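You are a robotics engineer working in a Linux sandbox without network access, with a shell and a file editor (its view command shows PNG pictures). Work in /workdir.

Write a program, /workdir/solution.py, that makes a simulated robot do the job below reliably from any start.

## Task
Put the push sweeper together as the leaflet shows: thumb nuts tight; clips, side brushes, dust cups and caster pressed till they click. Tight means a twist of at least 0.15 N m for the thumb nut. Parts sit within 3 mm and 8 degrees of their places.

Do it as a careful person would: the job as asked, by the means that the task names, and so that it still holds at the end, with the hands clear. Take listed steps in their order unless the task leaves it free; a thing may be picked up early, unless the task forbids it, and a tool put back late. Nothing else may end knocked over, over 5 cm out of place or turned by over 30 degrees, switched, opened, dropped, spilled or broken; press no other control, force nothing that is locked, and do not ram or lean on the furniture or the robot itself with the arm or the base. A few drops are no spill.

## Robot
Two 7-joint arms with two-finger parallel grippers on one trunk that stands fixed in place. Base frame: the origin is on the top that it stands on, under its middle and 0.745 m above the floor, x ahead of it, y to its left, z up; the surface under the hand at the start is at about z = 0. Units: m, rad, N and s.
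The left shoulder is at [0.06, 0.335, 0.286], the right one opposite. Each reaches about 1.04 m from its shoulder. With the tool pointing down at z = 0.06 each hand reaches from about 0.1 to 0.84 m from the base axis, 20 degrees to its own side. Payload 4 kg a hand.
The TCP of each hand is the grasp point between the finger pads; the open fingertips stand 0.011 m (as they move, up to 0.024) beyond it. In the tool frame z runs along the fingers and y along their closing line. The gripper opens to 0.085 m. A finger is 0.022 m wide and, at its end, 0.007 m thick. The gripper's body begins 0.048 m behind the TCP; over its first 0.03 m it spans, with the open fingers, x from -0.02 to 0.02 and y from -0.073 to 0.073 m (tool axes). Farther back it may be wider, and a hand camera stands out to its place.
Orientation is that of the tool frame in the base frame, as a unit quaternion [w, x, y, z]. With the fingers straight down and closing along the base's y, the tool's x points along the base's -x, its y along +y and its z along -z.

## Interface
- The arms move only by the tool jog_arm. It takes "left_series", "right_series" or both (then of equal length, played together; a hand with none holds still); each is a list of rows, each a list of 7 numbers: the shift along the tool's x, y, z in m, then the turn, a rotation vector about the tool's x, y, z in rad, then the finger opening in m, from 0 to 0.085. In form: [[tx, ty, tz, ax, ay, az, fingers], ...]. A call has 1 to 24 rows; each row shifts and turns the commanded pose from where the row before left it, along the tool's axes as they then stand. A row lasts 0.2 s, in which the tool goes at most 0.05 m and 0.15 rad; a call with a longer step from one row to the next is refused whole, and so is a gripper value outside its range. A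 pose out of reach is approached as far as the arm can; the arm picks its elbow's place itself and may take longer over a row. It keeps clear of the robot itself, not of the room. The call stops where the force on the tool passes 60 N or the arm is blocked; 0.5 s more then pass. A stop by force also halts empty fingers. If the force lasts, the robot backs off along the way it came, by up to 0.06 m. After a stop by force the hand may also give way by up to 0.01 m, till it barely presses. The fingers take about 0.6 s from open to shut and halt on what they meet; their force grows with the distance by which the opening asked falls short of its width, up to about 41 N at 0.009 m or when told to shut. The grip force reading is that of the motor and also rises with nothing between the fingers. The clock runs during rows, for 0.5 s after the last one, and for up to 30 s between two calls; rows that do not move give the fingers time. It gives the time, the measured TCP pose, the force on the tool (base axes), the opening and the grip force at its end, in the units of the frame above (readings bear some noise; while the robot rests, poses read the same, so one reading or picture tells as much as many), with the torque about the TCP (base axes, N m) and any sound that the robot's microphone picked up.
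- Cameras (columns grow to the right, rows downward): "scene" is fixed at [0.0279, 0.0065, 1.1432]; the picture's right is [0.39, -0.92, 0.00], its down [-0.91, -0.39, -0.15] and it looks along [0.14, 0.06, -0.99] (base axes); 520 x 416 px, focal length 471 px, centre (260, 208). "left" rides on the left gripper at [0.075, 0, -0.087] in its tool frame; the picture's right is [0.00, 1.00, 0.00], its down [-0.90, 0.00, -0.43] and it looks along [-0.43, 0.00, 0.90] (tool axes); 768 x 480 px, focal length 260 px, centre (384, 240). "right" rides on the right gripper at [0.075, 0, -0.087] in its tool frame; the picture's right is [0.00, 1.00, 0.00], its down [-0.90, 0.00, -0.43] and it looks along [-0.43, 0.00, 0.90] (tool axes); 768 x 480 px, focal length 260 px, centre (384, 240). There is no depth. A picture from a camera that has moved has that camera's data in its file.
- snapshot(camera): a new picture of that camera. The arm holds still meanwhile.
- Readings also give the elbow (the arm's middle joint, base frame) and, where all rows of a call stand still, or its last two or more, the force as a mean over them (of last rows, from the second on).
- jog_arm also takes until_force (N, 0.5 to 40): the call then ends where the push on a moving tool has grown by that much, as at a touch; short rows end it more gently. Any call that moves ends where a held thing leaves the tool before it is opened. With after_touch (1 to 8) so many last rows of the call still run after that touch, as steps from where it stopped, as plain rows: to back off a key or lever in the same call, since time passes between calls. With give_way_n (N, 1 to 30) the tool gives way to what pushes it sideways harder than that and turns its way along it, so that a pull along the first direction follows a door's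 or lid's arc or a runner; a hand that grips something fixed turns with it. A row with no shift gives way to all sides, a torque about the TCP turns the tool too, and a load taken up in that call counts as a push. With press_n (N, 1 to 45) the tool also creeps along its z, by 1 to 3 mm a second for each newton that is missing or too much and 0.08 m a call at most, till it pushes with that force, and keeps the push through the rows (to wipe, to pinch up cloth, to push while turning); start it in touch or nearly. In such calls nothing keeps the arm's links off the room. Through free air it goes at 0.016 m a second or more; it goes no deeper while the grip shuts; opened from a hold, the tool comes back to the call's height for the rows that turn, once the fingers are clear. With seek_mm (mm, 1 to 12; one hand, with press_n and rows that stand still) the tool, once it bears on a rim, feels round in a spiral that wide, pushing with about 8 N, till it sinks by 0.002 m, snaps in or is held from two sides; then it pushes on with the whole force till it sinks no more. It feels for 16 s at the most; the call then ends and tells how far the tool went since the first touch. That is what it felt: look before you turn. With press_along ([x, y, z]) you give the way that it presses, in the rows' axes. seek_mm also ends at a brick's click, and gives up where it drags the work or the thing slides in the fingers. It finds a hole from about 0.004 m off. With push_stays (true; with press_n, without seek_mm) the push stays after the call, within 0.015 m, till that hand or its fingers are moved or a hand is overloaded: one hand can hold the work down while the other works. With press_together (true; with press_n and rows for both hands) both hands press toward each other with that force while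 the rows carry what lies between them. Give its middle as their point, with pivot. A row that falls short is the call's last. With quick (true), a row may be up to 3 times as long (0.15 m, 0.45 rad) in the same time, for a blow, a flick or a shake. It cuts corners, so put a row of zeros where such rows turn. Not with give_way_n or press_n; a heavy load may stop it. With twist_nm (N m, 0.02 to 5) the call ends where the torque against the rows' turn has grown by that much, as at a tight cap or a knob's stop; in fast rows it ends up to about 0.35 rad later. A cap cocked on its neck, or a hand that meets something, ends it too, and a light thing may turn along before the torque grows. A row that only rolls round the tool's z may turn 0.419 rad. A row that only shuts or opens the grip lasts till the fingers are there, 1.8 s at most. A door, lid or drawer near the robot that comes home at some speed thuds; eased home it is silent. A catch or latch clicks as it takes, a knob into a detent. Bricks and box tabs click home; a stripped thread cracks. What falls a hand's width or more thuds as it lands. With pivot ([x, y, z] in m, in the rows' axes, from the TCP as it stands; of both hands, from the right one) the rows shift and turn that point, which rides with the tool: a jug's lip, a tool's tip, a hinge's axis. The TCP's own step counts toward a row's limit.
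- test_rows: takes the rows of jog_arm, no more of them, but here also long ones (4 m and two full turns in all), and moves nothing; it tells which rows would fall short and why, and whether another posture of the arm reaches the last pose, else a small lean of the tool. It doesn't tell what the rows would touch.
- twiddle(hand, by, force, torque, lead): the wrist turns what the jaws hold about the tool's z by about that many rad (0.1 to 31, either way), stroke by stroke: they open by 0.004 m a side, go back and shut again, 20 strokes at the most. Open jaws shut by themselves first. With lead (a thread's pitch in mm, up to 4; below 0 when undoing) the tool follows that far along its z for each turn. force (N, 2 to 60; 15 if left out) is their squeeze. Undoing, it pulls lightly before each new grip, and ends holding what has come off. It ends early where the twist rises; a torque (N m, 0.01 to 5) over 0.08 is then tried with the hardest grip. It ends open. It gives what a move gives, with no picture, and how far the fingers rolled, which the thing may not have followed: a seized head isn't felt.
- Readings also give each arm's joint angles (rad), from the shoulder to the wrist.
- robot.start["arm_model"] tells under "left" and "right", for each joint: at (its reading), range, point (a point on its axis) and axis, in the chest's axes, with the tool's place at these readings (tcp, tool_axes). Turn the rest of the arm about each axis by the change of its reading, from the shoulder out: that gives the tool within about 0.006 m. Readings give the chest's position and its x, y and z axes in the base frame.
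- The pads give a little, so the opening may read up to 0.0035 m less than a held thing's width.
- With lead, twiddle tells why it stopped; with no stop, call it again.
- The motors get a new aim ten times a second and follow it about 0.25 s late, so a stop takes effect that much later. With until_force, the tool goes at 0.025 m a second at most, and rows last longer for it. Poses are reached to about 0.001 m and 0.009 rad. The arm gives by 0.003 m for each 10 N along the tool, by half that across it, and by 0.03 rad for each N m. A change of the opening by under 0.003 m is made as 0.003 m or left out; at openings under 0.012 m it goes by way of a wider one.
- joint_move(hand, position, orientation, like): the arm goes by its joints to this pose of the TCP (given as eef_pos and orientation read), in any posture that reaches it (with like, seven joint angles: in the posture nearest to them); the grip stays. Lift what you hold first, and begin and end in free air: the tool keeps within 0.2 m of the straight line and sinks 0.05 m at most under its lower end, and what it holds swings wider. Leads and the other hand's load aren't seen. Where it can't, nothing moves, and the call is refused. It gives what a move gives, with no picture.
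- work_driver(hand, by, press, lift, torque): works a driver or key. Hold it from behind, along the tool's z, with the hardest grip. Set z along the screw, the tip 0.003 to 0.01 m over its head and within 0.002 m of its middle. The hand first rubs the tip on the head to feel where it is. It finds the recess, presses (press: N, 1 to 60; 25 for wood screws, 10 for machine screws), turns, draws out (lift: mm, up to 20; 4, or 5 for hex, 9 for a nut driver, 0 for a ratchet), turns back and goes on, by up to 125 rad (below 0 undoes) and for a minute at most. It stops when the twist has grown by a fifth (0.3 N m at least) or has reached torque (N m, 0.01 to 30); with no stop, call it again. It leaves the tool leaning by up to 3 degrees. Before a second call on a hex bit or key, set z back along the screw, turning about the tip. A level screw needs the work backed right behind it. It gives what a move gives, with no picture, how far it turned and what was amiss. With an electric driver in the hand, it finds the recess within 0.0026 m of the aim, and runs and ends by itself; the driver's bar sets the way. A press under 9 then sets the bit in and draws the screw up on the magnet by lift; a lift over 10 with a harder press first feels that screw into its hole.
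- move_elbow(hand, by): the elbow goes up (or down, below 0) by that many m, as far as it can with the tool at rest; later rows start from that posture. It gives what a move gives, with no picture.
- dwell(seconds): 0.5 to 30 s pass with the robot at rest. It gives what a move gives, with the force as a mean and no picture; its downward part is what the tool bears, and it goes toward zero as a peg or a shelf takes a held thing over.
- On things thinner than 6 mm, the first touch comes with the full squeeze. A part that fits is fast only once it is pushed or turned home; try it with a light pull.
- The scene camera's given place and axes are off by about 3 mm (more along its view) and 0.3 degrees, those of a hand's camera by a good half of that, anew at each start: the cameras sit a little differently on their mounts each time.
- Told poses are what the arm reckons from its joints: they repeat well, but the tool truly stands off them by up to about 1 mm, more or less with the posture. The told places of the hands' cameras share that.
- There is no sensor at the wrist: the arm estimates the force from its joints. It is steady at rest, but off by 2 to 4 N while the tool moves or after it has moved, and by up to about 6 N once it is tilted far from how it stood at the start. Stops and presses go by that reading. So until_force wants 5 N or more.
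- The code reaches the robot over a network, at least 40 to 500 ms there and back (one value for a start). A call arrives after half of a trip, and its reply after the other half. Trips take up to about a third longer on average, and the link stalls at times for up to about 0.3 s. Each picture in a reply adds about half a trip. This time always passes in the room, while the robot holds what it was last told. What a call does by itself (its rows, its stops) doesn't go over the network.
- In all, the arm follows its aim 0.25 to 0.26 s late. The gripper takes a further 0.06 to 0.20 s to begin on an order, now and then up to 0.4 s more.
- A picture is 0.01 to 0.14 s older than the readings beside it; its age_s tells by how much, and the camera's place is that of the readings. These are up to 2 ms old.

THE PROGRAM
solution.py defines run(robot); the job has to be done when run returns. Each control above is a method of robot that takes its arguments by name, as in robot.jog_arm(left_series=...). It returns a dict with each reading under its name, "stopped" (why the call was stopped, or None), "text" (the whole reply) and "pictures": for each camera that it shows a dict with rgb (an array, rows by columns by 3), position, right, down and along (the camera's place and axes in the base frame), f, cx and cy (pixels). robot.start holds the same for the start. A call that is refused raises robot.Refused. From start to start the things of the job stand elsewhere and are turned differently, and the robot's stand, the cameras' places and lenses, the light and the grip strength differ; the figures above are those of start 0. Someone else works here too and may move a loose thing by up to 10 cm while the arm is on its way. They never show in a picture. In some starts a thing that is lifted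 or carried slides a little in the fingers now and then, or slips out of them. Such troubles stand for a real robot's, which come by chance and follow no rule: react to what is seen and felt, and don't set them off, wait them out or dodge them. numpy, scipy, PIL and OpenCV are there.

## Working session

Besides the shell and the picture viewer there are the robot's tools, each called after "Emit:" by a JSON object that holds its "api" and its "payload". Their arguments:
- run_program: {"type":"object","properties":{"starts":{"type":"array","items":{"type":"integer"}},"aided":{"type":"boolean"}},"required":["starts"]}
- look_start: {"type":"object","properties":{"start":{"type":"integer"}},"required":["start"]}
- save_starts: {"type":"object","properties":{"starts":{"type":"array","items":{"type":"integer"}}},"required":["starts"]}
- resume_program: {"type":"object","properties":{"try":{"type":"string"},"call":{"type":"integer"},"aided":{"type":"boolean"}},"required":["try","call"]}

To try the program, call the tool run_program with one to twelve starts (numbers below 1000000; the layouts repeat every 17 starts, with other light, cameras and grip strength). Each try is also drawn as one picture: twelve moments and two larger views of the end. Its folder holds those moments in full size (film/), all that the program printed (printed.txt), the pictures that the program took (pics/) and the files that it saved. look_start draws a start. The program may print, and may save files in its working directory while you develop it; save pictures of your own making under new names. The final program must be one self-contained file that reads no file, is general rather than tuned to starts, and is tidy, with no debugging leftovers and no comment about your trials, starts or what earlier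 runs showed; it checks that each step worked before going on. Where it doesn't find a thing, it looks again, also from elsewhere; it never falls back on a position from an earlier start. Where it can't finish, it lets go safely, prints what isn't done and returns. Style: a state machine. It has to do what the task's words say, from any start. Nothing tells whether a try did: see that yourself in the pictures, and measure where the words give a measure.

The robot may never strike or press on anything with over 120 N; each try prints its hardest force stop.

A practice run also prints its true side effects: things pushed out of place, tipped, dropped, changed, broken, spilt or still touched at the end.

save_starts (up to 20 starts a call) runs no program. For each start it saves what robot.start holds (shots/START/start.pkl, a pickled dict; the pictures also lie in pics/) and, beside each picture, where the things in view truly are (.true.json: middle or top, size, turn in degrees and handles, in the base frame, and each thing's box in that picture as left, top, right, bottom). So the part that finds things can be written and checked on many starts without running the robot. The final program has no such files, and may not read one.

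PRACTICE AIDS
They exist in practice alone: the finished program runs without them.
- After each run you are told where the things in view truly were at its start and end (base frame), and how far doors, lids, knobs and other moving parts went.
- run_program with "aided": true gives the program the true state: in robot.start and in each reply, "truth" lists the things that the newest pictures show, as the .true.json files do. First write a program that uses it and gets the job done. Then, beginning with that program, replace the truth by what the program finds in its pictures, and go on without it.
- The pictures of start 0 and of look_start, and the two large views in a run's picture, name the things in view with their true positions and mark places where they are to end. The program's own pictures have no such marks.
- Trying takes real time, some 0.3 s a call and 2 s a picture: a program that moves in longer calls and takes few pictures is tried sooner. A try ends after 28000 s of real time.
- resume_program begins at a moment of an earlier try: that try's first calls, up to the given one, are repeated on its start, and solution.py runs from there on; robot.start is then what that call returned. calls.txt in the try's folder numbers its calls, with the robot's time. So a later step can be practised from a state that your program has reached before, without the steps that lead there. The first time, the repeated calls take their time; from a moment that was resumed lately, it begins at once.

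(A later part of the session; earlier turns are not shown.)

```bash
cd /workdir; cat src/h_motion.py src/i_plan.py
```

```text
# ---------------------------------------------------------------- moving the arms

class Setback(Exception):
    """A step did not go as planned; the job takes stock and tries again."""


class Room:
    """Where it is safe to move. Walls are not seen: they are taken to stand clear of everything that is."""

    WAYS = circle(1, sides=48)

    def __init__(self):
        self.bounds = np.full(len(self.WAYS), -math.inf)
        self.shell = self.leaflet = None
        self.parts, self.stands = [], []
        self.on_table = np.zeros((0, 2))

    @property
    def loose(self):
        return [part for part in self.parts if not part.fitted]

    @property
    def fitted(self):
        """The parts in the shell, whose own frames are given in the shell's."""
        return [part.at(self.shell.frame @ part.frame) for part in self.parts if part.fitted]

    def widen(self, points, radii):
        reached = np.atleast_2d(points)[:, :2] @ self.WAYS.T + np.reshape(radii, (-1, 1))
        self.bounds = np.maximum(self.bounds, reached.max(0))

    def wall_gap(self, points):
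        return (self.bounds - points[..., :2] @ self.WAYS.T).min(-1)

    def fixtures(self):
        return [POLE] + [self.leaflet] * (self.leaflet is not None)

    def clutter(self):
        """The shell as a block, and the parts that lie about."""
        return self.loose + self.stands + ([Thing(SHELL_BULK, self.shell.frame)] if self.shell else [])

    def obstacles(self, but=None):
        """All that is on the table, in its true shape."""
        return [part for part in self.loose if part is not but] + self.stands + [self.shell] + self.fitted


class Arm:
    """One arm with its gripper and camera."""

    def __init__(self, robot, side, room):
        self.robot, self.side, self.room = robot, side, room
        self.chain = Chain(robot.start, side)
        self.reading, self.sounds = robot.start, ""
        self.other = None
        self.mount, self.calibrated = np.eye(4), False
        self.grip = FULL_OPEN
        self.load = None
        self.parked = False
        self.chance = np.random.default_rng(0)

    # ---- readings

    @property
    def tool(self):
        w, x, y, z = self.reading[self.side + "_orientation"]
        return pose(self.reading[self.side + "_eef_pos"], Rotation.from_quat([x, y, z, w]).as_matrix())

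    @property
    def posture(self):
        return np.array(self.reading[self.side + "_joint angles"], float)

    @property
    def opening(self):
        return float(np.clip(self.reading[self.side + "_width"], 0, FULL_OPEN))

    @property
    def force(self):
        return np.array(self.reading[self.side + "_wrist_force"], float)

    def call(self, control, **arguments):
        try:
            reply = getattr(self.robot, control)(**arguments)
        except self.robot.Refused as refusal:
            raise Setback(f"{control} was refused: {refusal}") from refusal
        self.reading = self.other.reading = {**self.reading, **reply}
        self.sounds += reply["text"]
        return reply

    # ---- the body as an obstacle

    def body(self):
        return self.chain.limbs(self.posture) + [Thing(hand_shape(round(self.opening / MM)), self.tool)]

    def blockers(self, posture, tool, opening, with_other=True):
        """What may stand in the way of this hand's camera."""
        own = [Thing(hand_shape(round(opening / MM)), tool), self.chain.limbs(posture)[0], self.chain.column()]
        return own + [self.other.chain.column()] + self.other.body() * with_other + self.room.fixtures()

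    def view_of(self, picture):
        return View(picture, self.mount, self.blockers(self.posture, self.tool, self.opening))

    def look(self):
        return self.view_of(self.call("snapshot", camera=self.side)["pictures"][self.side])

    def clearance(self, postures, opening, things, load=None, with_other=True):
        """For each posture: the gap to the walls, to the robot and fixtures, and to the table and these things."""
        centres, radii = self.chain.beads(postures, opening)
        if load is not None:
            tools = self.chain.forward(postures)[1]
            points = apply(load.frame, load.shape.points[::1 + len(load.shape.points) // 60])
            centres = np.concatenate([centres, points @ tools[:, :3, :3].transpose(0, 2, 1) + tools[:, None, :3, 3]], 1)
            radii = np.r_[radii, np.zeros(len(points))]

        def gap(obstacles, first=0):
            points = centres[:, first:].reshape(-1, 3)
            least = np.min([t.distance(points, 0.09) for t in obstacles] or [np.ones(len(points))], 0)
            return (least.reshape(len(postures), -1) - radii[first:]).min(1)

        upper, hand = slice(0, Chain.UPPER_BEADS), slice(Chain.LIMB_BEADS, None)
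        folded = norm(centres[:, upper, None] - centres[:, None, hand]) - radii[upper, None] - radii[hand]
        other = [self.other.chain.column()] + (self.other.bulk() if with_other else [self.other.chain.raised_arm()])
        robot = np.min([folded.min((1, 2)), gap([self.chain.column()], Chain.UPPER_BEADS),
                        gap(other + self.room.fixtures())], 0)
        table = np.minimum((centres[..., 2] - radii).min(1), gap(things, Chain.LIMB_BEADS))
        return (self.room.wall_gap(centres) - radii).min(1), robot, table

    def bulk(self):
        return self.chain.limbs(self.posture) + [Thing(HAND_BULK, self.tool)]

    def margin(self, postures, with_other=True, daring=0.0):
        """By how much each posture is clear enough to pass through."""
        opening = self.opening if self.load else max(self.opening, self.grip)
        walls, robot, table = self.clearance(postures, opening, self.room.clutter(), self.load, with_other)
        return np.min([walls + 2 * daring, robot - 0.015 + daring, table - 0.012 + 0.5 * daring], 0)

    def strain(self, tools, opening, things):
        """How near each pose comes to the joints' limits and to obstacles; infinite where it can't be taken."""
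        postures, slack = self.chain.solve(tools)
        cost, reached = np.full(len(tools), math.inf), slack > 0.05
        if reached.any():
            walls, robot, table = self.clearance(postures[reached], opening, things, with_other=False)
            gaps = np.array([(slack[reached] - 0.05) / 0.25, (walls + 0.012) / 0.05, (robot - 0.006) / 0.03, table / 0.004])
            nearness = np.maximum(1 - gaps, 0) ** 2
            cost[reached] = np.where(gaps.min(0) > 0, np.array([0.3, 1, 1, 1]) @ nearness, math.inf)
        return cost + 0.4 * norm((tools[:, :3, 3] - self.chain.shoulder)[:, :2]) ** 2

    # ---- long moves, by the joints

    def postures_about(self, count, heights, tilts):
        """Postures with the tool more or less downward, drawn from all round the shoulder."""
        draw = self.chance.uniform
        heading, out = draw(-2.6, 2.6, count), draw(0.15, 0.6, count)
        axes = Rotation.from_euler("ZY", np.c_[draw(-math.pi, math.pi, count), draw(*tilts, count)]).as_matrix() @ DOWN
        tools = np.tile(np.eye(4), (count, 1, 1))
        tools[:, :3, :3] = axes
        tools[:, :3, 3] = self.chain.shoulder + np.c_[out * np.cos(heading), out * np.sin(heading), 0 * out]
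        tools[:, 2, 3] = draw(*heights, count)
        postures, slack = self.chain.solve(tools)
        return postures[slack > 0.1], tools[slack > 0.1]

    def route(self, goal, daring):
        """Postures that lead to the goal by straight moves of the joints, or None."""
        ends = np.array([self.posture, goal])
        needed = min(0, self.margin(ends, daring=daring).min() - 0.002)

        def span(a, b):
            return norm((b - a) * (0.5, 0.6, 0.4, 0.5, 0.25, 0.25, 0.12))

        def is_free(a, b):
            return all(self.margin(np.linspace(a, b, 3 + int(span(a, b) / step)), daring=daring).min() >= needed
                       for step in (0.08, 0.012))

        if is_free(*ends):
            return [goal]
        tools = self.chain.forward(ends)[1]
        raised, slack = self.chain.solve(np.array([shifted(tool, EZ * up) for tool in tools for up in (0.02, 0.06, 0.15)]))
        upright = ends * (1, 0.15, 1, 1, 1, 1, 1)
        stops = np.vstack([upright, upright + upright[:, [2]] * (1, 0, -1, 0, 0, 0, 0), raised[slack > 0],
                           np.repeat(ends, 40, 0) + self.chance.normal(0, 0.25, (80, 7)) * (1, 1, 0, 1, 1, 1, 1),
                           self.postures_about(500, (0.1, 0.5), (-0.4, 0.4))[0]])
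        stops = stops[((stops > self.chain.limits[:, 0] + 0.05) & (stops < self.chain.limits[:, 1] - 0.05)).all(1)]
        stops = stops[self.margin(stops, daring=daring) >= needed]
        stops = np.vstack([ends, stops[np.argsort(span(ends[0], stops) + span(stops, goal))[:150]]])
        lengths, known = span(stops[:, None], stops) + 0.1, {(0, 1): False}
        lengths[0, 1] = lengths[1, 0] = 0
        while len(known) < 250:
            before, path = dijkstra(lengths, indices=1, return_predecessors=True)[1], [0]
            if before[0] < 0:
                break
            while path[-1] != 1:
                path.append(before[path[-1]])
            for a, b in zip(path, path[1:]):
                if (a, b) not in known:
                    known[a, b] = known[b, a] = is_free(stops[a], stops[b])
                    lengths[a, b] = lengths[b, a] = 0.5 * lengths[a, b] * known[a, b]
                if not known[a, b]:
                    break
            else:
                return list(stops[path[1:]])
        return None

    def legs(self, start, end):
        """Splits a move of the joints until the tool keeps near the straight line in each leg."""
        path = self.chain.forward(np.linspace(start, end, 9))[1][:, :3, 3]
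        strays = norm(path - np.linspace(path[0], path[-1], 9)).max() > 0.12
        sinks = path[:, 2].min() < min(path[0, 2], path[-1, 2]) - 0.025
        middle = (start + end) / 2
        return self.legs(start, middle) + self.legs(middle, end) if strays or sinks else [end]

    def travel(self, tool):
        """Goes to a far pose of the tool, round whatever is in the way."""
        goal = self.chain.solve(tool[None])[0][0]
        if np.abs(goal - self.posture).max() < 0.01:
            return
        route = self.route(goal, 0) or self.route(goal, 0.006) or self.route(goal, 0.012)
        if route is None:
            raise Setback(f"the {self.side} arm finds no free way")
        self.parked = False
        legs = [leg for a, b in zip([self.posture] + route, route) for leg in self.legs(a, b)]
        for leg, frame in zip(legs, [*self.chain.forward(np.array(legs))[1][:-1], tool]):
            x, y, z, w = Rotation.from_matrix(frame[:3, :3]).as_quat().tolist()
            reply = self.call("joint_move", hand=self.side, position=frame[:3, 3].tolist(),
                              orientation=[w, x, y, z], like=leg.tolist())
            if reply["stopped"]:
                raise Setback(f"the {self.side} arm was stopped: {reply['stopped']}")

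    def park(self, tools=()):
        """Folds the arm up high, out of the way of the other one and of these poses of its tool."""
        postures = self.other.chain.solve(np.reshape(tools, (-1, 4, 4)))[0] if len(tools) else self.other.posture[None]
        if len(tools) > 1:
            postures = np.linspace(postures[0], postures[-1], 7)
        centres, radii = self.other.chain.beads(postures, FULL_OPEN)

        def room_left(posture, tool):
            bulk = self.chain.limbs(posture) + [Thing(HAND_BULK, tool)]
            return min((thing.distance(centres.reshape(-1, 3), 0.2).reshape(len(postures), -1) - radii).min()
                       for thing in bulk)

        if self.parked and room_left(self.posture, self.tool) > 0.05:
            return
        headings = np.sign(self.chain.shoulder[1]) * np.arange(-165, 166, 15) * DEG
        spots = np.array([flat_pose(*self.chain.shoulder[:2], heading) @ pose((0.23, 0, 0.5), turn(EZ * math.pi) @ DOWN)
                          for heading in headings])
        stands = self.chain.solve(spots)[0]
        merits = [10 * min(margin, 0) + min(room_left(posture, tool), 0.12) - 0.01 * abs(heading - 0.3 * headings[-1] / 3)
                  for margin, posture, tool, heading in zip(self.margin(stands), stands, spots, headings)]
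        self.travel(spots[np.argmax(merits)])
        self.parked = True

    # ---- short moves, along straight lines

    def jog(self, rows, **options):
        rows = [[*map(float, row), float(self.grip)] for row in rows]
        self.parked = False
        return self.call("jog_arm", **{self.side + "_series": rows}, **options)

    def slide(self, target, pace=0.03, **options):
        tool = self.tool
        shift, spin = apply(inverse(tool), target[:3, 3]), turn_of(inverse(tool) @ target)
        count = int(np.clip(math.ceil(max(norm(shift) / pace, norm(spin) / 0.1)), 1, 24))
        return self.jog([np.r_[turn(-spin * k / count) @ shift, spin] / count for k in range(count)], **options)

        self.grip = float(np.clip(opening, 0, FULL_OPEN))
        return self.jog(np.zeros((1, 6)))

    def feel_to(self, target, pace, force=9):
        """Goes to a near pose unless something is in the way; a touch counts only if it comes again at the same spot."""
        for _ in range(5):
            before = self.tool[:3, 3]
            stopped = self.slide(target, pace, until_force=force)["stopped"]
            if norm(self.tool[:3, 3] - target[:3, 3]) < 2 * MM or not stopped:
                return True
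            if norm(self.tool[:3, 3] - before) < 1.2 * MM:
                break
        return False


# ---------------------------------------------------------------- choosing an arm and a grasp

CARRY_HEIGHT = 0.074
PLAY_ON_TABLE, PLAY_IN_SHELL = 5 * MM, 2 * MM
SECOND_TRIP = 1.0


def rise_of(thing):
    """How far a thing has to be lifted to pass over all the others."""
    return CARRY_HEIGHT - thing.corners[:, 2].min()


def backed_off(tools, rise):
    """The poses from which open fingers come down: straight above, but in the plane of their pads."""
    way = EZ - tools[..., :3, 1] * tools[..., 2:3, 1]
    result = tools.copy()
    result[..., :3, 3] += way * rise / np.maximum(way[..., 2:], 0.5)
    return result


@dataclass(eq=False)
class Plan:
    """One trip of one part."""
    arm: Arm
    part: Part
    grasp: np.ndarray           # the tool in the part's frame
    goal: np.ndarray            # the part's frame at the end, in the shell's frame if it goes to a place
    cost: float
    place: np.ndarray = None


class Planner:
    """Finds the easiest way to bring a part to a place, by way of a spot on the table where that helps."""

    def __init__(self, room, arms):
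        self.room, self.arms = room, arms
        self.failures = []

    def shun(self, arm, tool):
        """Makes poses like this one dearer from now on."""
        self.failures.append((arm, tool))

    def handling(self, arm, part, things, play, weight):
        """The cost of each grasp (row) in each of its turns (column) on a part that lies so."""
        kind = part.kind
        tools = (part.frame @ kind.spins @ kind.grasps[:, None]).reshape(-1, 4, 4)
        lean = np.arccos(np.clip(-tools[:, 2, 2], -1, 1))
        cost = np.where(lean < 70 * DEG, weight * lean ** 2 + tools[:, 2, 1] ** 2, math.inf)
        for tool in [tool for failed, tool in self.failures if failed is arm]:
            near = norm(tools[:, :3, 3] - tool[:3, 3]) < 0.04
            cost += near * (0.3 + 1.5 * (np.sum(tools[:, :3, :3] * tool[:3, :3], (1, 2)) > 2.6))
        for poses in (tools, backed_off(tools, rise_of(part))):
            usable = np.flatnonzero(np.isfinite(cost))
            cost[usable] += arm.strain(poses[usable], kind.width + 2 * play, things)
        return cost.reshape(len(kind.grasps), -1)

    def taking(self, arm, part, things):
        return self.handling(arm, part, things + [part], PLAY_ON_TABLE, 1.5)

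    def placing(self, arm, kind, place, things):
        return self.handling(arm, Part(kind.shape, self.room.shell.frame @ place, kind), things, PLAY_IN_SHELL, 5)

    @staticmethod
    def trip(arm, part, taking, goal, leaving):
        row = np.argmin(taking.min(1) + leaving.min(1))
        first, last = part.kind.spins[taking[row].argmin()], part.kind.spins[leaving[row].argmin()]
        return Plan(arm, part, first @ part.kind.grasps[row], goal @ last @ inverse(first),
                    taking[row].min() + leaving[row].min())

    def best(self, parts, places, may_stage=True):
        """The next trip toward putting one of the parts into one of the places, or None."""
        kind, room = parts[0].kind, self.room
        placings = [(arm, place, self.placing(arm, kind, place, room.obstacles())) for arm in self.arms for place in places]

        def direct(part, takings):
            return min((replace(self.trip(arm, part, takings[arm], place, placing), place=place)
                        for arm, place, placing in placings), key=lambda plan: plan.cost)

        takings = {part: {arm: self.taking(arm, part, room.obstacles(but=part)) for arm in self.arms} for part in parts}
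        best = min((direct(part, takings[part]) for part in parts), key=lambda plan: plan.cost)
        part = min(parts, key=lambda p: min(taking.min() for taking in takings[p].values()))
        at_best = min(t.min() for t in takings[part].values()) + min(p[2].min() for p in placings) + SECOND_TRIP
        for staged in self.stages(part) if may_stage or math.isinf(best.cost) else ():
            if best.cost < at_best + 0.3 or math.isinf(at_best):
                break
            there = {arm: self.taking(arm, staged, room.obstacles(but=part)) for arm in self.arms}
            plan = min((self.trip(arm, part, takings[part][arm], staged.frame, there[arm]) for arm in self.arms),
                       key=lambda plan: plan.cost)
            plan.cost += direct(staged, there).cost + SECOND_TRIP
            best = min(best, plan, key=lambda plan: plan.cost)
        return best if math.isfinite(best.cost) else None

    def stages(self, part):
        """The part, set upright on free spots of the table that both arms reach well."""
        kind, room = part.kind, self.room
        cells = table_grid(0.02)[0]
        hull = ConvexHull(room.on_table).equations
        cells = cells[(cells[:, :2] @ hull[:, :2].T + hull[:, 2]).max(1) < -0.5 * kind.shape.radius]
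        things = [t for t in room.clutter() + room.fixtures() if t is not part] + [a.chain.column() for a in self.arms]
        gaps = np.min([t.distance(cells + EZ * 0.005, 0.2) for t in things], 0) - kind.shape.radius
        reaches = np.abs([norm((cells - arm.chain.shoulder)[:, :2]) - 0.43 for arm in self.arms])
        costs = np.where(gaps > 0.012, reaches.max(0) + 0.5 * reaches.min(0) + 4 * np.maximum(0.04 - gaps, 0), math.inf)
        rest = next(rest for rest in kind.rests if rest[2, 2] > 0.99 and rest[2, 3] != kind.perch)
        for _ in range(6):
            if np.isfinite(costs).any():
                cell = cells[costs.argmin()]
                costs[norm(cells - cell) < 0.08] = math.inf
                for yaw in (0,) if kind.spins is ROUND else np.arange(0, 360, 45) * DEG:
                    staged = Part(kind.shape, flat_pose(*cell[:2], yaw) @ rest, kind)
                    yield staged
```

```bash
cd /workdir; cat src/j_scout.py src/k_job.py; cat dev/log.py dev/show.py dev/e4.py dev/build.py dev/lib.py dev/ov.py
```

```text
# ---------------------------------------------------------------- keeping track of what is on the table

SEEN_IN_PASSING = leeway((10, 10, 0.7), (0.25, 0.25, 10))


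class Scout:
    """Looks round with the hands' cameras and keeps the room's list of things up to date."""

    def __init__(self, room, arms):
        self.room, self.arms = room, arms
        self.cells = table_grid(0.03)[0]
        self.unseen = np.zeros(len(self.cells))

    def stake_out(self, thing, radius=0.105):
        """A thing shows that there is table under it and room about it."""
        self.room.widen(thing.centre if isinstance(thing, Part) else thing.corners, radius)
        self.room.on_table = np.vstack([self.room.on_table, thing.corners[::7, :2]])

    def track_shell(self, view, others=()):
        """Fits the shell to the view, and tells how well it agrees."""
        shell, others = self.room.shell, self.room.fitted + list(others)
        shell = shell.at(flat_pose(*shell.frame[:2, 3], yaw_of(shell.frame)))
        if view.shows(apply(shell.frame, SHELL.points[::20]), others).mean() < 0.08:
            return 0.0
        frame, agreement = refit(view, shell, leeway((5, 5, 0), (0, 0, 2)), SEEN_IN_PASSING, others=others)
        if agreement < 0.6:
            guess = shell.at(sweep(view, shell, np.arange(-8, 8.1) * DEG, SWEEP_REACH, others))
            wider = refit(view, guess, leeway((5, 5, 0), (0, 0, 2)), SEEN_IN_PASSING, others=others)
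            frame, agreement = max((frame, agreement), wider, key=lambda result: result[1])
        if agreement > 0.35:
            self.room.shell = shell.at(frame)
        return agreement

    def notice(self, view):
        """Takes in all that a view shows."""
        room = self.room
        self.track_shell(view)
        finder = Finder(view, [Thing(SHELL_BULK, room.shell.frame)])
        found = [part for part in finder.parts(room.loose) if self.is_likely(part)]
        for old in room.loose:
            rivals = [new for new in found if norm(new.centre - old.centre) < 0.02]
            if rivals and self.trust(rivals[0]) < 0.8 * self.trust(old):
                found.remove(rivals[0])
            elif rivals or finder.shows_plainly(old):
                room.parts.remove(old)
        room.parts += found
        for part in found:
            if part.score > 0.7 or part.score > 0.5 and not part.kind.is_grey:
                self.stake_out(part)
                if part.kind.perch and abs(part.frame[2, 3] - part.kind.perch) < 2 * MM:
                    room.stands = [stand for stand in room.stands if norm(stand.centre - part.centre) > 0.04]
                    room.stands.append(Thing(part.kind.stand, flat_pose(*part.frame[:2, 3], yaw_of(part.frame))))
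        self.unseen[self.covered_by(view)] *= 0.1
        dbg('  notice', [f'{p.kind.name[:5]}{p.score:.2f}' for p in found])

    def is_likely(self, part):
        foot = part.centre[None] * (1, 1, 0) + EZ * MM
        things = self.room.fixtures() + self.room.stands * (not part.kind.perch)
        return all(thing.distance(foot)[0] > 0 for thing in things)

    @staticmethod
    def trust(part):
        return part.score / max(part.seen_from, 0.25)

    def covered_by(self, viewpoint):
        """The cells of the table that a camera sees well."""
        distances = norm(self.cells - viewpoint.eye)
        seen = (distances < 0.5) & (viewpoint.eye[2] > 0.6 * distances) & (self.unseen > 0)
        seen[seen] = viewpoint.shows(self.cells[seen], grow=0.015)
        return seen

    def doubt(self, around, spread):
        """Marks the table about a point as wanting a look."""
        cells, room = self.cells, self.room
        near = np.min([norm((cells - arm.chain.shoulder)[:, :2]) for arm in self.arms], 0) < 0.75
        free = np.all([thing.distance(cells + EZ * 0.01) > 0.01 for thing in room.fixtures() + [room.shell]], 0)
        before = apply(inverse(room.leaflet.frame), cells)[:, 0] < 0.2
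        want = np.exp(-(norm(cells - around) / spread) ** 2) * near * free * before
        self.unseen = np.maximum(self.unseen, want * (want > 0.1))

    def look_round(self, arms):
        """Takes the view that shows most of what has not been seen."""
        choices = []
        for arm in arms:
            postures, tools = arm.postures_about(1500, (0.2, 0.3), (-0.5, 0.5))
            free = arm.margin(postures, with_other=False) > 0
            for posture, tool in zip(postures[free][:80], tools[free]):
                viewpoint = Viewpoint(tool @ CAMERA, arm.blockers(posture, tool, FULL_OPEN, with_other=False))
                choices.append((self.unseen @ self.covered_by(viewpoint) * (0.6 if arm.parked else 1), arm, tool))
        if not choices:
            raise Setback("there is no room to look round")
        gain, arm, tool = max(choices, key=lambda choice: choice[0])
        arm.other.park([tool])
        arm.grip = FULL_OPEN
        arm.travel(tool)
        if arm.opening < FULL_OPEN - 0.005:
            arm.set_grip(FULL_OPEN)
        self.notice(arm.look())
        return gain

    def calibrate(self, arm):
        """Finds how the camera sits on its hand, by looking at the shell from all sides."""
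        room, views = self.room, []
        for height, heading in ((0.16, 0), (0.1, 90), (0.16, 180), (0.1, 270)):
            tools = np.array([room.shell.frame @ flat_pose(x, y, (heading + off) * DEG) @ pose((0.02, 0, height), DOWN)
                              for x, y in ((0, 0), (0, 0.07), (0, -0.07), (0.07, 0), (-0.07, 0))
                              for off in (0, -20, 20, -40, 40)])
            postures, slack = arm.chain.solve(tools)
            usable = (slack > 0.1) & (arm.margin(postures, with_other=False) > 0)
            if usable.any():
                arm.other.park([tools[usable.argmax()]])
                arm.travel(tools[usable.argmax()])
                views.append(arm.look())
        if len(views) < 2:
            raise Setback(f"the {arm.side} hand can't get over the shell")
        frame, mount = find_shell(views)[0], arm.mount
        for _ in range(2):
            mount, frame, agreement = calibrate(views, Thing(SHELL, frame), mount)
        dbg('calibrated', arm.side, len(views), (mount[:3, 3] / MM).round(2), (turn_of(mount) / MM).round(1), round(agreement, 2))
        if agreement < 0.35:
            raise Setback(f"the {arm.side} camera's views of the shell don't agree")
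        arm.mount, arm.calibrated, room.shell = mount, True, Thing(SHELL, frame)
        return views


# ---------------------------------------------------------------- the job

class State(Enum):
    GET_BEARINGS = auto()
    SURVEY = auto()
    CHOOSE = auto()
    SEARCH = auto()
    PICK = auto()
    SET_ASIDE = auto()
    ALIGN = auto()
    INSERT = auto()
    TIGHTEN = auto()
    CHECK = auto()
    RECOVER = auto()
    CLEAR_HANDS = auto()
    DONE = auto()


LYING = leeway((20, 20, 0.6), (0, 0, 20))


def off(a, b):  # dbg
    d = inverse(b) @ a  # dbg
    return f'{(d[:3, 3] / MM).round(2)} {(turn_of(d) / DEG).round(1)}'  # dbg


class Job:
    """The state machine: each state is the method of the same name, and returns the next state."""

    def __init__(self, robot):
        self.robot, self.room = robot, Room()
        self.arms = left, right = Arm(robot, "left", self.room), Arm(robot, "right", self.room)
        left.other, right.other = right, left
        self.scout, self.planner = Scout(self.room, self.arms), Planner(self.room, self.arms)
        self.open_places = {kind: list(kind.places) for kind in KINDS}
        self.plan, self.staged, self.setbacks, self.searches = None, None, 0, 0

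    def run(self):
        state = State.GET_BEARINGS
        while state is not State.DONE:
            dbg(state.name, self.arms[0].reading['time'])
            try:
                state = getattr(self, state.name.lower())()
            except Setback as setback:
                print("setback:", setback)
                self.setbacks += 1
                state = State.RECOVER if self.setbacks < 25 else State.DONE

    def get_bearings(self):
        room = self.room
        for arm in self.arms:
            centres, radii = arm.chain.beads(arm.posture[None], FULL_OPEN)
            room.widen(centres[0], radii)
            room.widen(arm.chain.shoulder, 0.1)
        room.widen(np.zeros(3), 0.2)
        views = [arm.view_of(self.robot.start["pictures"][arm.side]) for arm in self.arms]
        room.shell = Thing(SHELL, find_shell(views)[0])
        room.leaflet = Thing(LEAFLET, find_leaflet(views, room.shell.frame)[0])
        room.widen(room.leaflet.corners, 0)
        self.scout.stake_out(room.shell)
        for arm in self.arms:
            arm.slide(shifted(arm.tool, EZ * (0.38 - arm.tool[2, 3])))
        return State.SURVEY

    def survey(self):
        self.scout.doubt(self.room.shell.centre, 0.5)
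        for arm in self.arms:
            for view in self.scout.calibrate(arm):
                self.scout.notice(view)
            for _ in range(3):
                self.scout.look_round([arm])
        dbg([(p.kind.name, round(p.score, 2)) for p in sorted(self.room.parts, key=lambda p: KINDS.index(p.kind))])
        return State.CHOOSE

    def choose(self):
        kind = next((kind for kind in KINDS if self.open_places[kind]), None)
        if kind is None:
            return State.CLEAR_HANDS
        places = self.open_places[kind]
        parts = sorted((part for part in self.room.loose if part.kind is kind), key=lambda p: -Scout.trust(p))[:len(places)]
        if not parts:
            return State.SEARCH
        self.plan = self.planner.best(parts, places, self.staged is not kind)
        if self.plan is None:
            self.open_places[kind] = []  # dbg
            raise Setback(f"no grasp on the {kind.name} can be reached")
        dbg('PLAN', kind.name, self.plan.arm.side, round(self.plan.cost, 2), 'staged' if self.plan.place is None else self.plan.place[:3, 3], self.plan.part.centre.round(3), 'tilt', round(math.acos(-self.plan.grasp[2, 2]) / DEG))
        return State.PICK

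    def search(self):
        self.searches += 1
        if self.searches > 6:  # dbg
            self.open_places[next(kind for kind in KINDS if self.open_places[kind])] = []  # dbg
            self.searches = 0  # dbg
        if self.scout.look_round(self.arms) < 0.5:
            self.scout.doubt(self.room.shell.centre, 0.5)
        return State.CHOOSE

    def pick(self):
        plan, room = self.plan, self.room
        arm, part, kind = plan.arm, plan.part, plan.part.kind
        hover = backed_off(part.frame @ plan.grasp, rise_of(part))
        goal = plan.goal if plan.place is None else room.shell.frame @ plan.goal
        arm.other.park([hover, shifted(goal @ plan.grasp, EZ * 0.05)])
        arm.grip = FULL_OPEN
        arm.travel(hover)
        arm.set_grip(FULL_OPEN)
        view = arm.look()
        self.scout.notice(view)
        seen = [p for p in room.loose if p.kind is kind and norm(p.centre - part.centre) < 0.012]
        if not seen:
            self.scout.doubt(part.centre, 0.12)
            return State.CHOOSE
        frame = min((seen[0].frame @ spin for spin in kind.likenesses), key=lambda f: norm(turn_of(f @ inverse(part.frame))))
        dbg('  seen', round(seen[0].score, 2), off(frame, part.frame))
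        if norm(turn_of(frame @ inverse(part.frame))) > 20 * DEG:
            return State.CHOOSE
        room.parts.remove(seen[0])
        part = part.at(frame)
        arm.grip = kind.width + 2 * PLAY_ON_TABLE
        arm.slide(backed_off(part.frame @ plan.grasp, 0.03), 0.012)
        part.frame, agreement = refit(arm.look(), part, leeway((3, 3, 0), (0, 0, 3)), LYING)
        dbg('  close', round(agreement, 2), off(part.frame, frame))
        if agreement < 0.4 * seen[0].score:
            raise Setback(f"the {kind.name} is no longer where it was")
        if not arm.feel_to(part.frame @ plan.grasp, 0.003):
            raise Setback(f"the fingers met something on their way to the {kind.name}")
        dbg('  down', off(arm.tool, part.frame @ plan.grasp), arm.force)
        arm.set_grip(0)
        dbg('  width', arm.opening / MM, arm.reading[arm.side + '_finger_force'], arm.force)
        if not -4.5 * MM < arm.opening - kind.width < 2.5 * MM:
            raise Setback(f"the {kind.name} is not in the fingers")
        held = inverse(arm.tool) @ part.frame
        held[1, 3] -= apply(held, plan.grasp[:3, 3])[1]
        arm.load = part.at(held)
        self.check_load(arm.look(), leeway((0.7, 0.3, 0.7), (1, 1, 3)))
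        arm.slide(shifted(arm.tool, EZ * rise_of(part)), 0.012)
        return State.SET_ASIDE if plan.place is None else State.ALIGN

    def check_load(self, view, free=leeway((1.5, 0.2, 1.5), (0.5, 4, 0.5))):
        arm = self.plan.arm
        load = arm.load.at(arm.tool @ arm.load.frame)
        frame, agreement = refit(view, load, 2 * free * (1, 0, 1, 0, 1, 0), free, arm.tool[:3, :3])
        held = inverse(arm.tool) @ frame
        dbg('  load', round(agreement, 2), ((apply(held, load.shape.centre) - arm.load.centre) / MM).round(2), (turn_of(held @ inverse(arm.load.frame)) / DEG).round(1), round(arm.opening / MM, 1))
        if arm.opening < load.kind.width - 4.5 * MM:
            raise Setback(f"the {load.kind.name} has slipped out")
        arm.load = arm.load.at(held)
        return load.at(frame)

    def set_aside(self):
        plan, arm = self.plan, self.plan.arm
        part = plan.part.at(plan.goal)
        arm.travel(shifted(plan.goal @ inverse(arm.load.frame), EZ * rise_of(part)))
        self.check_load(arm.look())
        target = plan.goal @ inverse(arm.load.frame)
        arm.slide(shifted(target, EZ * 0.006), 0.012)
        reply = arm.slide(shifted(target, EZ * -0.001), 0.001, until_force=5)
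        dbg('  set down', reply['stopped'], off(arm.tool, target), arm.force)
        arm.load = None
        arm.set_grip(part.kind.width + 2 * PLAY_ON_TABLE)
        arm.slide(backed_off(target, rise_of(part)), 0.012)
        self.room.parts.append(part)
        self.staged = part.kind
        self.scout.notice(arm.look())
        return State.CHOOSE

    def seat(self, above=0.0):
        """The tool's pose with the held part so far above its place."""
        return shifted(self.room.shell.frame @ self.plan.goal @ inverse(self.plan.arm.load.frame), EZ * above)

    def align(self):
        arm, kind = self.plan.arm, self.plan.part.kind
        arm.travel(self.seat(rise_of(self.plan.part.at(self.plan.goal))))
        for pace in (0.012, 0.002):
            self.sight()
            arm.slide(self.seat(kind.entry + 4 * MM), pace)
        return State.INSERT

    def gap(self):
        return self.plan.arm.tool[2, 3] - self.seat()[2, 3]

    def report(self, what, reply):  # dbg
        arm = self.plan.arm  # dbg
        extra = [l for l in reply['text'].split('\n') if not l.startswith(('left', 'right', 'chest', 'time'))]  # dbg
        dbg(' ', what, 'at', ((arm.tool[:3, 3] - self.seat()[:3, 3]) @ self.room.shell.frame[:3, :3] / MM).round(2), 'F', arm.force, extra)  # dbg

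    def sight(self):
        view, before = self.plan.arm.look(), self.room.shell.frame
        agreement = self.scout.track_shell(view, [self.check_load(view)])
        dbg('  shell', round(agreement, 2), off(self.room.shell.frame, before))

    def probe(self, aim):
        arm, kind = self.plan.arm, self.plan.part.kind
        arm.slide(shifted(self.seat(kind.entry + 2.5 * MM), aim), 0.002)
        arm.slide(shifted(self.seat(kind.entry - 3 * MM), aim), 0.001)
        missed = arm.tool[:3, 3] - self.seat(kind.entry)[:3, 3]
        dbg('  probe', kind.name, (aim @ arm.tool[:3, :2] / MM).round(2), 'got', (missed * (1, 1, 0) @ arm.tool[:3, :2] / MM).round(2), 'z', round(missed[2] / MM, 2), arm.force)
        return missed

    def insert(self):
        arm, kind = self.plan.arm, self.plan.part.kind
        if kind is not NUT:
            for k in range(10 if len(self.open_places[kind]) == len(kind.places) else 0):  # dbg
                self.probe(np.r_[arm.chance.uniform(-1.3, 1.3, 2), 0] * MM)  # dbg
                self.sight()  # dbg
            spots = arm.chance.normal(0, 1, (2000, 3)) * arm.chance.choice([0.5, 1.2], (2000, 1), p=[0.7, 0.3]) * (MM, MM, 0)
            weights, aim = np.ones(len(spots)), np.zeros(3)
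            for _ in range(20):
                missed = self.probe(aim)
                if missed[2] < -1.7 * MM:
                    break
                weights *= np.clip((norm(spots - missed * (1, 1, 0)) / (0.6 * MM)) ** 4, 0.05, 1)
                aim = spots[np.argmax(np.exp(-0.5 * (norm(spots[:300, None] - spots) / (0.5 * MM)) ** 2) @ weights)]
            self.sight()
        arm.feel_to(self.seat(kind.entry if kind is NUT else 0) @ pose((0, 0, 1 * MM)), 0.0012)
        self.report('down', {'text': ''})
        for force in (15, 25, 35, 45) if kind.clicks else ():
            reply = arm.jog(np.zeros((10, 6)), press_n=force, press_along=(-EZ @ arm.tool[:3, :3]).tolist())
            self.report(f'press {force}', reply)
            if 'heard' in reply['text']:
                break
        self.sight()  # dbg
        return State.TIGHTEN if kind is NUT else State.CHECK

    def tighten(self):
        arm = self.plan.arm
        for _ in range(9):
            reply = arm.call("twiddle", hand=arm.side, by=9, force=30, torque=0.2, lead=1.25)
            self.report('twiddle', reply)
            view = arm.look()
            nut = arm.load.at(arm.tool @ arm.load.frame)
            self.scout.track_shell(view, [nut])
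            frame, agreement = refit(view, nut.at(shifted(self.room.shell.frame @ self.plan.goal, EZ * self.gap())), leeway((0, 0, 4), (0, 0, 0)), leeway((0.3, 0.3, 3), (1, 1, 0)))
            dbg('  nut', round(agreement, 2), off(frame, self.room.shell.frame @ self.plan.goal))
            if reply['stopped']:
                break
        return State.CHECK

    def check(self):
        plan, arm = self.plan, self.plan.arm
        part = arm.load.at(plan.goal)
        part.fitted, arm.load = True, None
        arm.set_grip(part.kind.width + 2 * PLAY_IN_SHELL)
        arm.slide(backed_off(arm.tool, rise_of(part)), 0.008)
        arm.set_grip(FULL_OPEN)
        view, before = arm.look(), self.room.shell.frame
        agreement = self.scout.track_shell(view, [part.at(before @ part.frame)])
        dbg('  shell', round(agreement, 2), off(self.room.shell.frame, before))
        there = part.at(self.room.shell.frame @ part.frame)
        frame, agreement = fit(view, there, leeway((0.5, 0.5, 5), (2, 2, 10)), others=self.room.fitted + [self.room.shell])
        dbg('  placed', round(agreement, 2), off(frame, there.frame))
        self.room.parts.append(part)
        self.open_places[part.kind] = [place for place in self.open_places[part.kind] if place is not plan.place]
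        self.staged = None
        return State.CHOOSE

    def recover(self):
        if self.plan:
            arm = self.plan.arm
            self.planner.shun(arm, self.plan.part.frame @ self.plan.grasp)
            if arm.load and self.plan.place is not None:  # dbg
                self.open_places[arm.load.kind] = [p for p in self.open_places[arm.load.kind] if p is not self.plan.place]  # dbg
            arm.load = None
            if arm.tool[2, 3] < 0.15:
                arm.set_grip(arm.opening + 0.006)
                arm.slide(backed_off(arm.tool, 0.15 - arm.tool[2, 3]), 0.012)
            arm.set_grip(FULL_OPEN)
            self.scout.notice(arm.look())
        return State.CHOOSE

    def clear_hands(self):
        for arm in self.arms:
            arm.park()
        return State.DONE


def run(robot):
    Job(robot).run()
import pickle, time as _time, traceback
LOG={'views':[],'calls':[]}
np.set_printoptions(suppress=True,linewidth=200,precision=3)
import builtins
_F=open('log.txt','w');_SHOWN=[]
def dbg(*a): builtins.print(f'[{len(LOG["calls"])}]',*a,file=_F,flush=True)
def print(*a): dbg('!!',*a);_SHOWN.append(' '.join(map(str,a))[:70])
_call=Arm.call
def _logged_call(self,control,**a):
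    t=_time.process_time()
    r=_call(self,control,**a)
    LOG['calls'].append((control,a,{k:v for k,v in r.items() if k not in('pictures',)}))
    return r
Arm.call=_logged_call
_view_of=Arm.view_of
def _logged_view(self,picture):
    room=self.room
    LOG['views'].append(dict(n=len(LOG['calls']),side=self.side,mount=self.mount,reading={k:v for k,v in self.reading.items() if k not in('pictures','arm_model','text')},
        shell=room.shell and room.shell.frame,leaflet=room.leaflet and room.leaflet.frame,pos=picture['position'],bounds=room.bounds.copy(),on_table=room.on_table,stands=[(next(k.name for k in KINDS if k.stand is t.shape),t.frame) for t in room.stands],
        parts=[(p.kind.name,p.frame,p.fitted,p.score,p.seen_from) for p in room.parts],load=self.load and (self.load.kind.name,self.load.frame)))
    v=_view_of(self,picture); v.n=len(LOG['calls']); return v
Arm.view_of=_logged_view
_run=run
def run(robot):
    LOG['start']={k:v for k,v in robot.start.items() if k!='pictures'}
    try: _run(robot)
    except Exception: dbg(traceback.format_exc());builtins.print(traceback.format_exc()[-500:])
    pickle.dump(LOG,open('log.pkl','wb')); builtins.print(len(_SHOWN),'msgs:',' | '.join(list(dict.fromkeys(_SHOWN))[-4:]),'cpu',round(_time.process_time()))
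import sys,re,glob,os
# show.py runglob [regex] [-from N] [-to N]
a=sys.argv[1:];pat=a[1] if len(a)>1 else '.';lo,hi=(int(a[2]),int(a[3])) if len(a)>3 else (0,9999)
for d in sorted(glob.glob('/workdir/runs/'+a[0])):
    f=d+'/log.txt' if os.path.exists(d+'/log.txt') else d+'/printed.txt';print('##',d.split('/')[-1]);last=None;n=0
    for l in open(f):
        l=re.sub(r'np.float\d+','',l.rstrip());m=re.match(r'\[(\d+)\]',l);n=int(m.group(1)) if m else n
        l=re.sub(r'stopped in row (\d+) \(\w+ hand\): the force on the tool changed by as much as was asked; the commanded pose now lies on the row.s line, as far along as the tool got',r'TOUCH\1',l)
        l=re.sub(r' +',' ',l).replace('[ ','[').replace(' ]',']').replace('; the commanded pose is now the measured one','')
        if lo<=n<=hi and re.search(pat,l) and l!=last: print(l[:330]);last=l
_ins=Job.insert
def _insert(self):
    arm=self.plan.arm
    if not hasattr(self,'did'):
        self.did=1;T=arm.tool
        def show(w): dbg('  noise',w,off(arm.tool,T))
        for k in range(4): arm.jog(np.zeros((2,6)));show('zero')
        for k in range(6):
            arm.jog([[0,0,-.001,0,0,0]]*3);show('up');arm.jog([[0,0,.001,0,0,0]]*3);show('down')
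        for k in range(6): arm.jog([[.0002,0,0,0,0,0]]);show('x+0.2')
        for k in range(3): arm.jog([[0,0,-.001,0,0,0]]*3+[[0,0,.001,0,0,0]]*3+[[0]*6]*6);show('updown')
    return _ins(self)
Job.insert=_insert
import sys,glob,re
parts=sorted(glob.glob('/workdir/src/*.py'))
def source(extra=()):
    s=''.join(open(p).read() for p in parts)
    if not extra: s='\n'.join(l for l in s.split('\n') if not (l.strip().startswith('dbg(') or l.endswith('# dbg')));s=re.sub(r'\n{4,}','\n\n\n',s)
    return s+''.join('\n\n'+open('/workdir/dev/'+e).read() for e in extra)
if __name__=='__main__': open('/workdir/solution.py','w').write(source(sys.argv[1:]))
import sys,json,glob,pickle,time
sys.path.insert(0,'/workdir/dev')
import build as _b
for _p in _b.parts: exec(compile(open(_p).read(),_p,'exec'))
def dbg(*a): print(*a)
np.set_printoptions(precision=3,suppress=True,linewidth=200)
def start_of(s): return pickle.load(open(f'/workdir/shots/{s}/start.pkl','rb'))
def grid(ims,cols):
    h=max(i.shape[0] for i in ims);w=max(i.shape[1] for i in ims);W=np.zeros((h*((len(ims)+cols-1)//cols),w*cols,3),np.uint8)
    for k,i in enumerate(ims): W[k//cols*h:k//cols*h+i.shape[0],k%cols*w:k%cols*w+i.shape[1]]=i
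    return W
def save(ims,cols,name='a'): cv2.imwrite(f'/workdir/v/{name}.png',grid(ims,cols)[...,::-1])
def load_pic(f):
    c=json.load(open(f.replace('.png','.json')));c={k:np.array(v) if isinstance(v,list) else v for k,v in c.items()};c['rgb']=cv2.imread(f)[...,::-1];return c
def tool_of(st,side):
    w,x,y,z=st[side+'_orientation'];return pose(st[side+'_eef_pos'],Rotation.from_quat([x,y,z,w]).as_matrix())
def start_views(st):
    ch={s:Chain(st,s) for s in('left','right')};B=[POLE]
    for s,c in ch.items(): B+=[c.column(),Thing(hand_shape(85),tool_of(st,s))]
    out=[]
    for s,o in (('left','right'),('right','left')):
        v=View(st['pictures'][s],np.eye(4),B+ch[s].limbs(np.array(st[s+'_joint angles']))[:2]+ch[o].limbs(np.array(st[o+'_joint angles'])));out.append(v)
    return out
def canvas(v,scale=1): return cv2.resize(np.clip(v.image*130,0,255).astype(np.uint8),None,fx=scale,fy=scale,interpolation=cv2.INTER_CUBIC)
def dots(im,v,thing,scale=1,col=(255,0,0),others=(),r=8,off=(0,0)):
    o=Outline(v,thing,others)
    if len(o):
        for q in (o.drawn(thing.frame)[0]-off+0.5)*scale-0.5: cv2.circle(im,tuple((q*16).astype(int).tolist()),r,col,-1,cv2.LINE_AA,4)
def truth(s,name):
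    th={}
    for f in glob.glob(f'/workdir/shots/{s}/pics/*.true.json'):
        for t in json.load(open(f))['things']:
            if t['name']==name: th[tuple(t['centre'])]=t
    return list(th.values())
class FakeRobot:
    Refused=RuntimeError
    def __init__(s,start): s.start=start
class Rec:
    def __init__(s,d):
        s.d=glob.glob(f'/workdir/runs/{d}')[0];s.log=pickle.load(open(s.d+'/log.pkl','rb'));s.room=Room();rb=FakeRobot(s.log['start'])
        s.arms={k:Arm(rb,k,s.room) for k in('left','right')};s.arms['left'].other,s.arms['right'].other=s.arms['right'],s.arms['left']
        s.V=s.log['views'];s.files=sorted(glob.glob(s.d+'/pics/*t.png'))
    def set(s,i):
        e=s.V[i];a=s.arms[e['side']];a.reading=a.other.reading=e['reading'];a.mount=e['mount']
        s.room.shell=None if e['shell'] is None else Thing(SHELL,e['shell']);s.room.leaflet=None if e['leaflet'] is None else Thing(LEAFLET,e['leaflet'])
        if 'KINDS' in globals():
            K={k.name:k for k in KINDS};s.room.parts=[Part(K[n].shape,f,K[n],*t) for n,f,*t in e['parts']]
            if 'bounds' in e: s.room.bounds=e['bounds'];s.room.on_table=e['on_table'];s.room.stands=[Thing(K[n].stand,f) for n,f in e['stands']]
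            a.load=e['load'] and Part(K[e['load'][0]].shape,e['load'][1],K[e['load'][0]])
        return a
    def file(s,i):
        e=s.V[i];fs=[f for f in s.files if f.endswith(e['side']+'.png') and np.allclose(json.load(open(f[:-3]+'json'))['position'],e['pos'],atol=1e-5)]
        return min(fs,key=lambda f:abs(int(f.split('/')[-1].split('_')[0])-e['n']))
    def view(s,i,mount=None):
        a=s.set(i)
        if mount is not None: a.mount=mount
        v=a.view_of(load_pic(s.file(i)));v.arm=a;v.n=s.V[i]['n'];return v
    def at(s,n): return [i for i,e in enumerate(s.V) if e['n']==n][0]
TN={'comb':'lint comb','roller':'brush roller','wheel':'sweeper wheel','clip':'axle clip','cover':'gear cover','caster':'ball caster'}
def label(im,v,p,scale=1,off=(0,0),col=(255,255,0)):
    q=(v.project(p.centre)-off)*scale;cv2.putText(im,f'{p.kind.name[:7]} {p.score:.2f}',(int(q[0])-25,int(q[1])-14),0,0.38,col,1,cv2.LINE_AA)

class Sim:
    "kinematic stand-in: joint_move and jog only"
    Refused=RuntimeError
    def __init__(s,start): s.start=start;s.ch={k:Chain(start,k) for k in('left','right')};s.st=dict(start);s.n=0
    def put(s,side,q):
        T=s.ch[side].forward(np.array(q)[None])[1][0];x,y,z,w=Rotation.from_matrix(T[:3,:3]).as_quat()
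        s.st.update({side+'_joint angles':list(q),side+'_eef_pos':T[:3,3],side+'_orientation':[w,x,y,z],'stopped':None,'text':''});s.n+=1;return dict(s.st)
    def joint_move(s,hand,position,orientation,like): return s.put(hand,like)
    def jog_arm(s,**a):
        side='left' if 'left_series' in a else 'right';T=tool_of(s.st,side);q=np.array(s.st[side+'_joint angles'])
        for r in a[side+'_series']:
            T=T@pose(r[:3],turn(r[3:6]))
            for _ in range(5):
                F=s.ch[side].forward(np.vstack([q,q+np.eye(7)*1e-4]))[1];e=lambda A:np.r_[A[:3,3]-F[0,:3,3],turn_of(A@inverse(F[0]))]
                q=q+np.linalg.pinv(np.array([e(f) for f in F[1:]]).T/1e-4)@e(T)
        s.st[side+'_width']=r[6];return s.put(side,q)
from lib import *
# ov.py run scale crop(x0,y0,x1,y1) cols [-n] calls...   overlays what the program believed after that look
a=sys.argv[1:];raw='-n' in a;a=[x for x in a if x!='-n'];sc=float(a[1]);x0,y0,x1,y1=map(int,a[2].split(','));ims=[];recs={}
for tok in a[4:]:
    run,n=(tok.split(':') if ':' in tok else (a[0],tok));r=recs.setdefault(run,None) or Rec(run);recs[run]=r
    i=min(range(len(r.V)),key=lambda i:abs(r.V[i]['n']-int(n)));v=r.view(i)
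    im=cv2.resize(np.clip(v.image[y0:y1,x0:x1]**0.8*140,0,255).astype(np.uint8),None,fx=sc,fy=sc,interpolation=cv2.INTER_CUBIC)
    if not raw:
        if i+1<len(r.V) and r.V[i+1]['shell'] is not None: r.room.shell=Thing(SHELL,r.V[i+1]['shell'])
        arm=v.arm;L=[]
        if arm.load:
            nx=r.V[i+1]['load'] if i+1<len(r.V) else None
            L=[arm.load.at(arm.tool@(nx[1] if nx else arm.load.frame))];dots(im,v,L[0],sc,(255,0,0),r=10,off=(x0,y0))
        dots(im,v,r.room.shell,sc,(255,255,0),L+r.room.fitted,r=8,off=(x0,y0))
        for p in r.room.loose+r.room.fitted: dots(im,v,p,sc,(255,0,255),L,r=6,off=(x0,y0))
    cv2.putText(im,f'{run[-7:]} {v.n}',(3,12),0,0.45,(255,255,255),1);ims.append(im)
save(ims,int(a[3]))
```

```bash
cd /workdir; python dev/show.py '013_start1' 'noise' | head -30; python dev/show.py '013_start1' 'PLAN|press|twiddle|nut|!!|placed'
```

```text
## 013_start1
[51] noise zero [0.1 -0.1 0.1] [0. 0. 0.]
[52] noise zero [0.1 -0.1 0.1] [0. 0. 0.]
[53] noise zero [0.1 -0.1 0.1] [0. 0. 0.]
[54] noise zero [0.1 -0.1 0.1] [0. 0. 0.]
[55] noise up [-0.03 -0.02 -3.3] [-0. 0.1 -0.]
[56] noise down [0.1 0. 0.3] [0. 0. 0.]
[57] noise up [-0.02 0.08 -2.5] [0. 0. 0.]
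[58] noise down [0. -0.1 0.1] [0. 0. 0.]
[59] noise up [0.27 -0.02 -3.3] [0. 0. 0.]
[60] noise down [0.3 0. -0.] [0.1 0. -0.]
[61] noise up [0.28 -0.11 -3.1] [-0. 0.1 -0.]
[62] noise down [0.2 0. -0.3] [0. 0. 0.]
[63] noise up [0.38 -0.01 -2.8] [-0.1 -0. 0.]
[64] noise down [0.4 0.01 0.4] [0.1 0. -0.]
[65] noise up [0.27 -0.22 -3.5] [-0. 0.1 -0.]
[66] noise down [0.4 -0.3 -0.5] [-0. 0.1 -0.]
[67] noise x+0.2 [0.5 -0.2 -0.7] [-0. 0.1 -0.]
[68] noise x+0.2 [0.5 -0.2 -0.6] [-0. 0.1 -0.]
[69] noise x+0.2 [0.5 -0.2 -0.6] [-0. 0.1 -0.]
[70] noise x+0.2 [0.5 -0.2 -0.6] [-0. 0.1 -0.]
[71] noise x+0.2 [0.5 -0.2 -0.6] [-0. 0.1 -0.]
[72] noise x+0.2 [1.1 0.32 0.69] [-0. 0.1 -0.]
[73] noise updown [1.1 0.11 -0.31] [-0. 0.1 -0.]
[74] noise updown [1.1 0.12 -0.01] [-0. 0.1 -0.]
[75] noise updown [1.2 0.12 -0.21] [-0. 0.1 -0.]
## 013_start1
[35] [('small gear', (0.78)), ('small gear', (0.83)), ('middle gear', (0.83)), ('large gear', (0.78)), ('large gear', (0.82)), ('comb', (0.67)), ('roller', (0.71)), ('wheel', (0.76)), ('wheel', (0.61)), ('clip', (0.9)), ('clip', (0.93)), ('cover', (0.79)), ('cover', (0.57)), ('thumb nut', (0.86)), ('thumb nut', (0.78)), ('side b
[35] PLAN small gear left 0.56 [0.006 0.09 0.011] [0.454 0.106 0.01] tilt 0
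[114] placed 0.75 [-0.09 0.13 0.24] [-0.5 -0.2 2.]
[114] PLAN small gear right 2.94 staged [0.117 -0.455 0.01] tilt 30
[134] PLAN small gear left 0.66 [0.006 -0.09 0.011] [0.181 0.009 0.01] tilt 0
[160] placed 0.75 [-0.35 0.03 0.75] [0.1 -0.1 -0.2]
[160] PLAN middle gear right 0.56 [0.028 0.076 0.011] [0.563 -0.58 0.01] tilt 0
[216] placed 0.8 [0.23 0.14 0.17] [-0.2 -0.1 -1.]
[225] PLAN middle gear left 0.81 [0.028 -0.076 0.011] [0.303 0.391 0.01] tilt 10
[249] placed 0.81 [-0.09 -0.15 0.18] [0.2 0.8 1.3]
[249] PLAN large gear right 0.55 [0.061 -0.087 0.011] [0.38 -0.662 0.019] tilt 0
[263] !! setback: the large gear has slipped out
[267] PLAN large gear left 0.68 [0.061 0.087 0.011] [0.441 0.334 0.019] tilt 0
[291] placed 0.64 [0.03 0.09 0.37] [1.3 -0.1 1.1]
[291] PLAN comb right 0.32 [0.016 0. 0.004] [0.436 0.008 0.018] tilt 0
[347] placed 0.74 [0.07 0.25 0.11] [0.5 0.2 0.4]
[347] PLAN roller right 1.7 [-0.019 0. 0.031] [0.457 -0.373 0.033] tilt 10
[403] placed 0.66 [-0. 0.08 0.54] [-0. -0. 0.4]
[403] PLAN wheel right 0.35 [-0.019 0.112 0.031] [0.457 -0.532 0.033] tilt 0
[406] PLAN wheel right 0.34 [-0.019 0.112 0.031] [0.459 -0.476 0.026] tilt 0
[459] placed 0.73 [-0.05 0.11 -0.47] [-0.2 0.1 -1.4]
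[459] PLAN wheel right 0.75 [-0.019 -0.112 0.031] [0.455 -0.528 0.033] tilt 0
[470] !! setback: the wheel has slipped out
[474] PLAN clip left 0.41 [-0.019 0.086 0.029] [0.339 0.247 0.008] tilt 0
[524] press 15 at [0.95 -1.58 -0.16] F [-1.1 2.7 14.8] ['heard: snap']
[529] placed 0.63 [0.16 -0.16 -1.02] [0.4 0.5 0.3]
[529] !! setback: no grasp on the clip can be reached
[529] PLAN cover right 1.23 [0.061 0. 0.032] [0.453 -0.153 0.013] tilt 10
[584] placed 0.96 [0.1 0.25 0.07] [-0. -0.1 0.1]
[584] PLAN thumb nut right 0.53 [0.061 -0.027 0.037] [0.169 0.193 0.008] tilt 10
[587] PLAN thumb nut left 2.96 [0.061 0.027 0.037] [0.094 -0.058 0.008] tilt 30
[608] twiddle at [3.3 -0.86 8.] F [0.2 -0.9 1.3] ['fingers rolled: 0.367', 'strokes: 2', 'stopped: the twist at the wrist rose to the torque asked for']
[609] nut 0.7 [-0.07 -0.05 6.15] [-0.4 -0.1 0.]
[613] placed 0.22 [-0.03 -0.01 0.29] [0.3 -0.5 -0.7]
[613] !! setback: no grasp on the thumb nut can be reached
[613] PLAN side brush right 0.34 [0.061 -0.087 0.039] [0.32 -0.431 0.008] tilt 0
[664] press 15 at [1.02 0.28 -3.51] F [-2.1 1.4 15.6] []
[665] press 25 at [1.11 -0.02 -5.21] F [-2.7 -0.3 25.3] []
[666] press 35 at [1.41 -0.03 -5.21] F [-4.1 -0.5 33.] []
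[667] press 45 at [1.8 -0.05 -5.51] F [-5. 1.3 45.1] []
[672] placed 0.53 [0.08 -0.12 -1.63] [-0.4 -0.5 -0.1]
[672] PLAN side brush right 1.67 [0.061 0.087 0.039] [0.153 0.229 0.008] tilt 20
[692] press 15 at [0.37 0.09 -0.26] F [-0.7 0.1 13.9] []
[693] press 25 at [0.62 1. -3.86] F [-2. 1.3 22.7] ['heard: snap']
[698] placed 0.7 [0.25 -0.82 0.41] [-1.4 1.2 1.9]
[698] !! setback: no grasp on the caster can be reached
[698] PLAN dust cup left 0.77 [-0.069 -0.064 0.004] [0.256 0.092 0.017] tilt 0
[749] press 15 at [-0.09 -0.9 4.7] F [-2.1 4.2 14.9] []
[750] press 25 at [-0.6 -2.77 2.49] F [-4.6 4.1 24.7] []
[751] press 35 at [-1.89 -4.29 -3.91] F [-5.1 6.7 32.8] []
[752] press 45 at [-1.37 -5.72 -10.31] F [-5.4 9.1 44.8] []
[757] placed 0.97 [-0.17 -0.25 1.19] [-0.2 -0.1 -0.3]
[757] !! setback: no grasp on the dust cup can be reached
```

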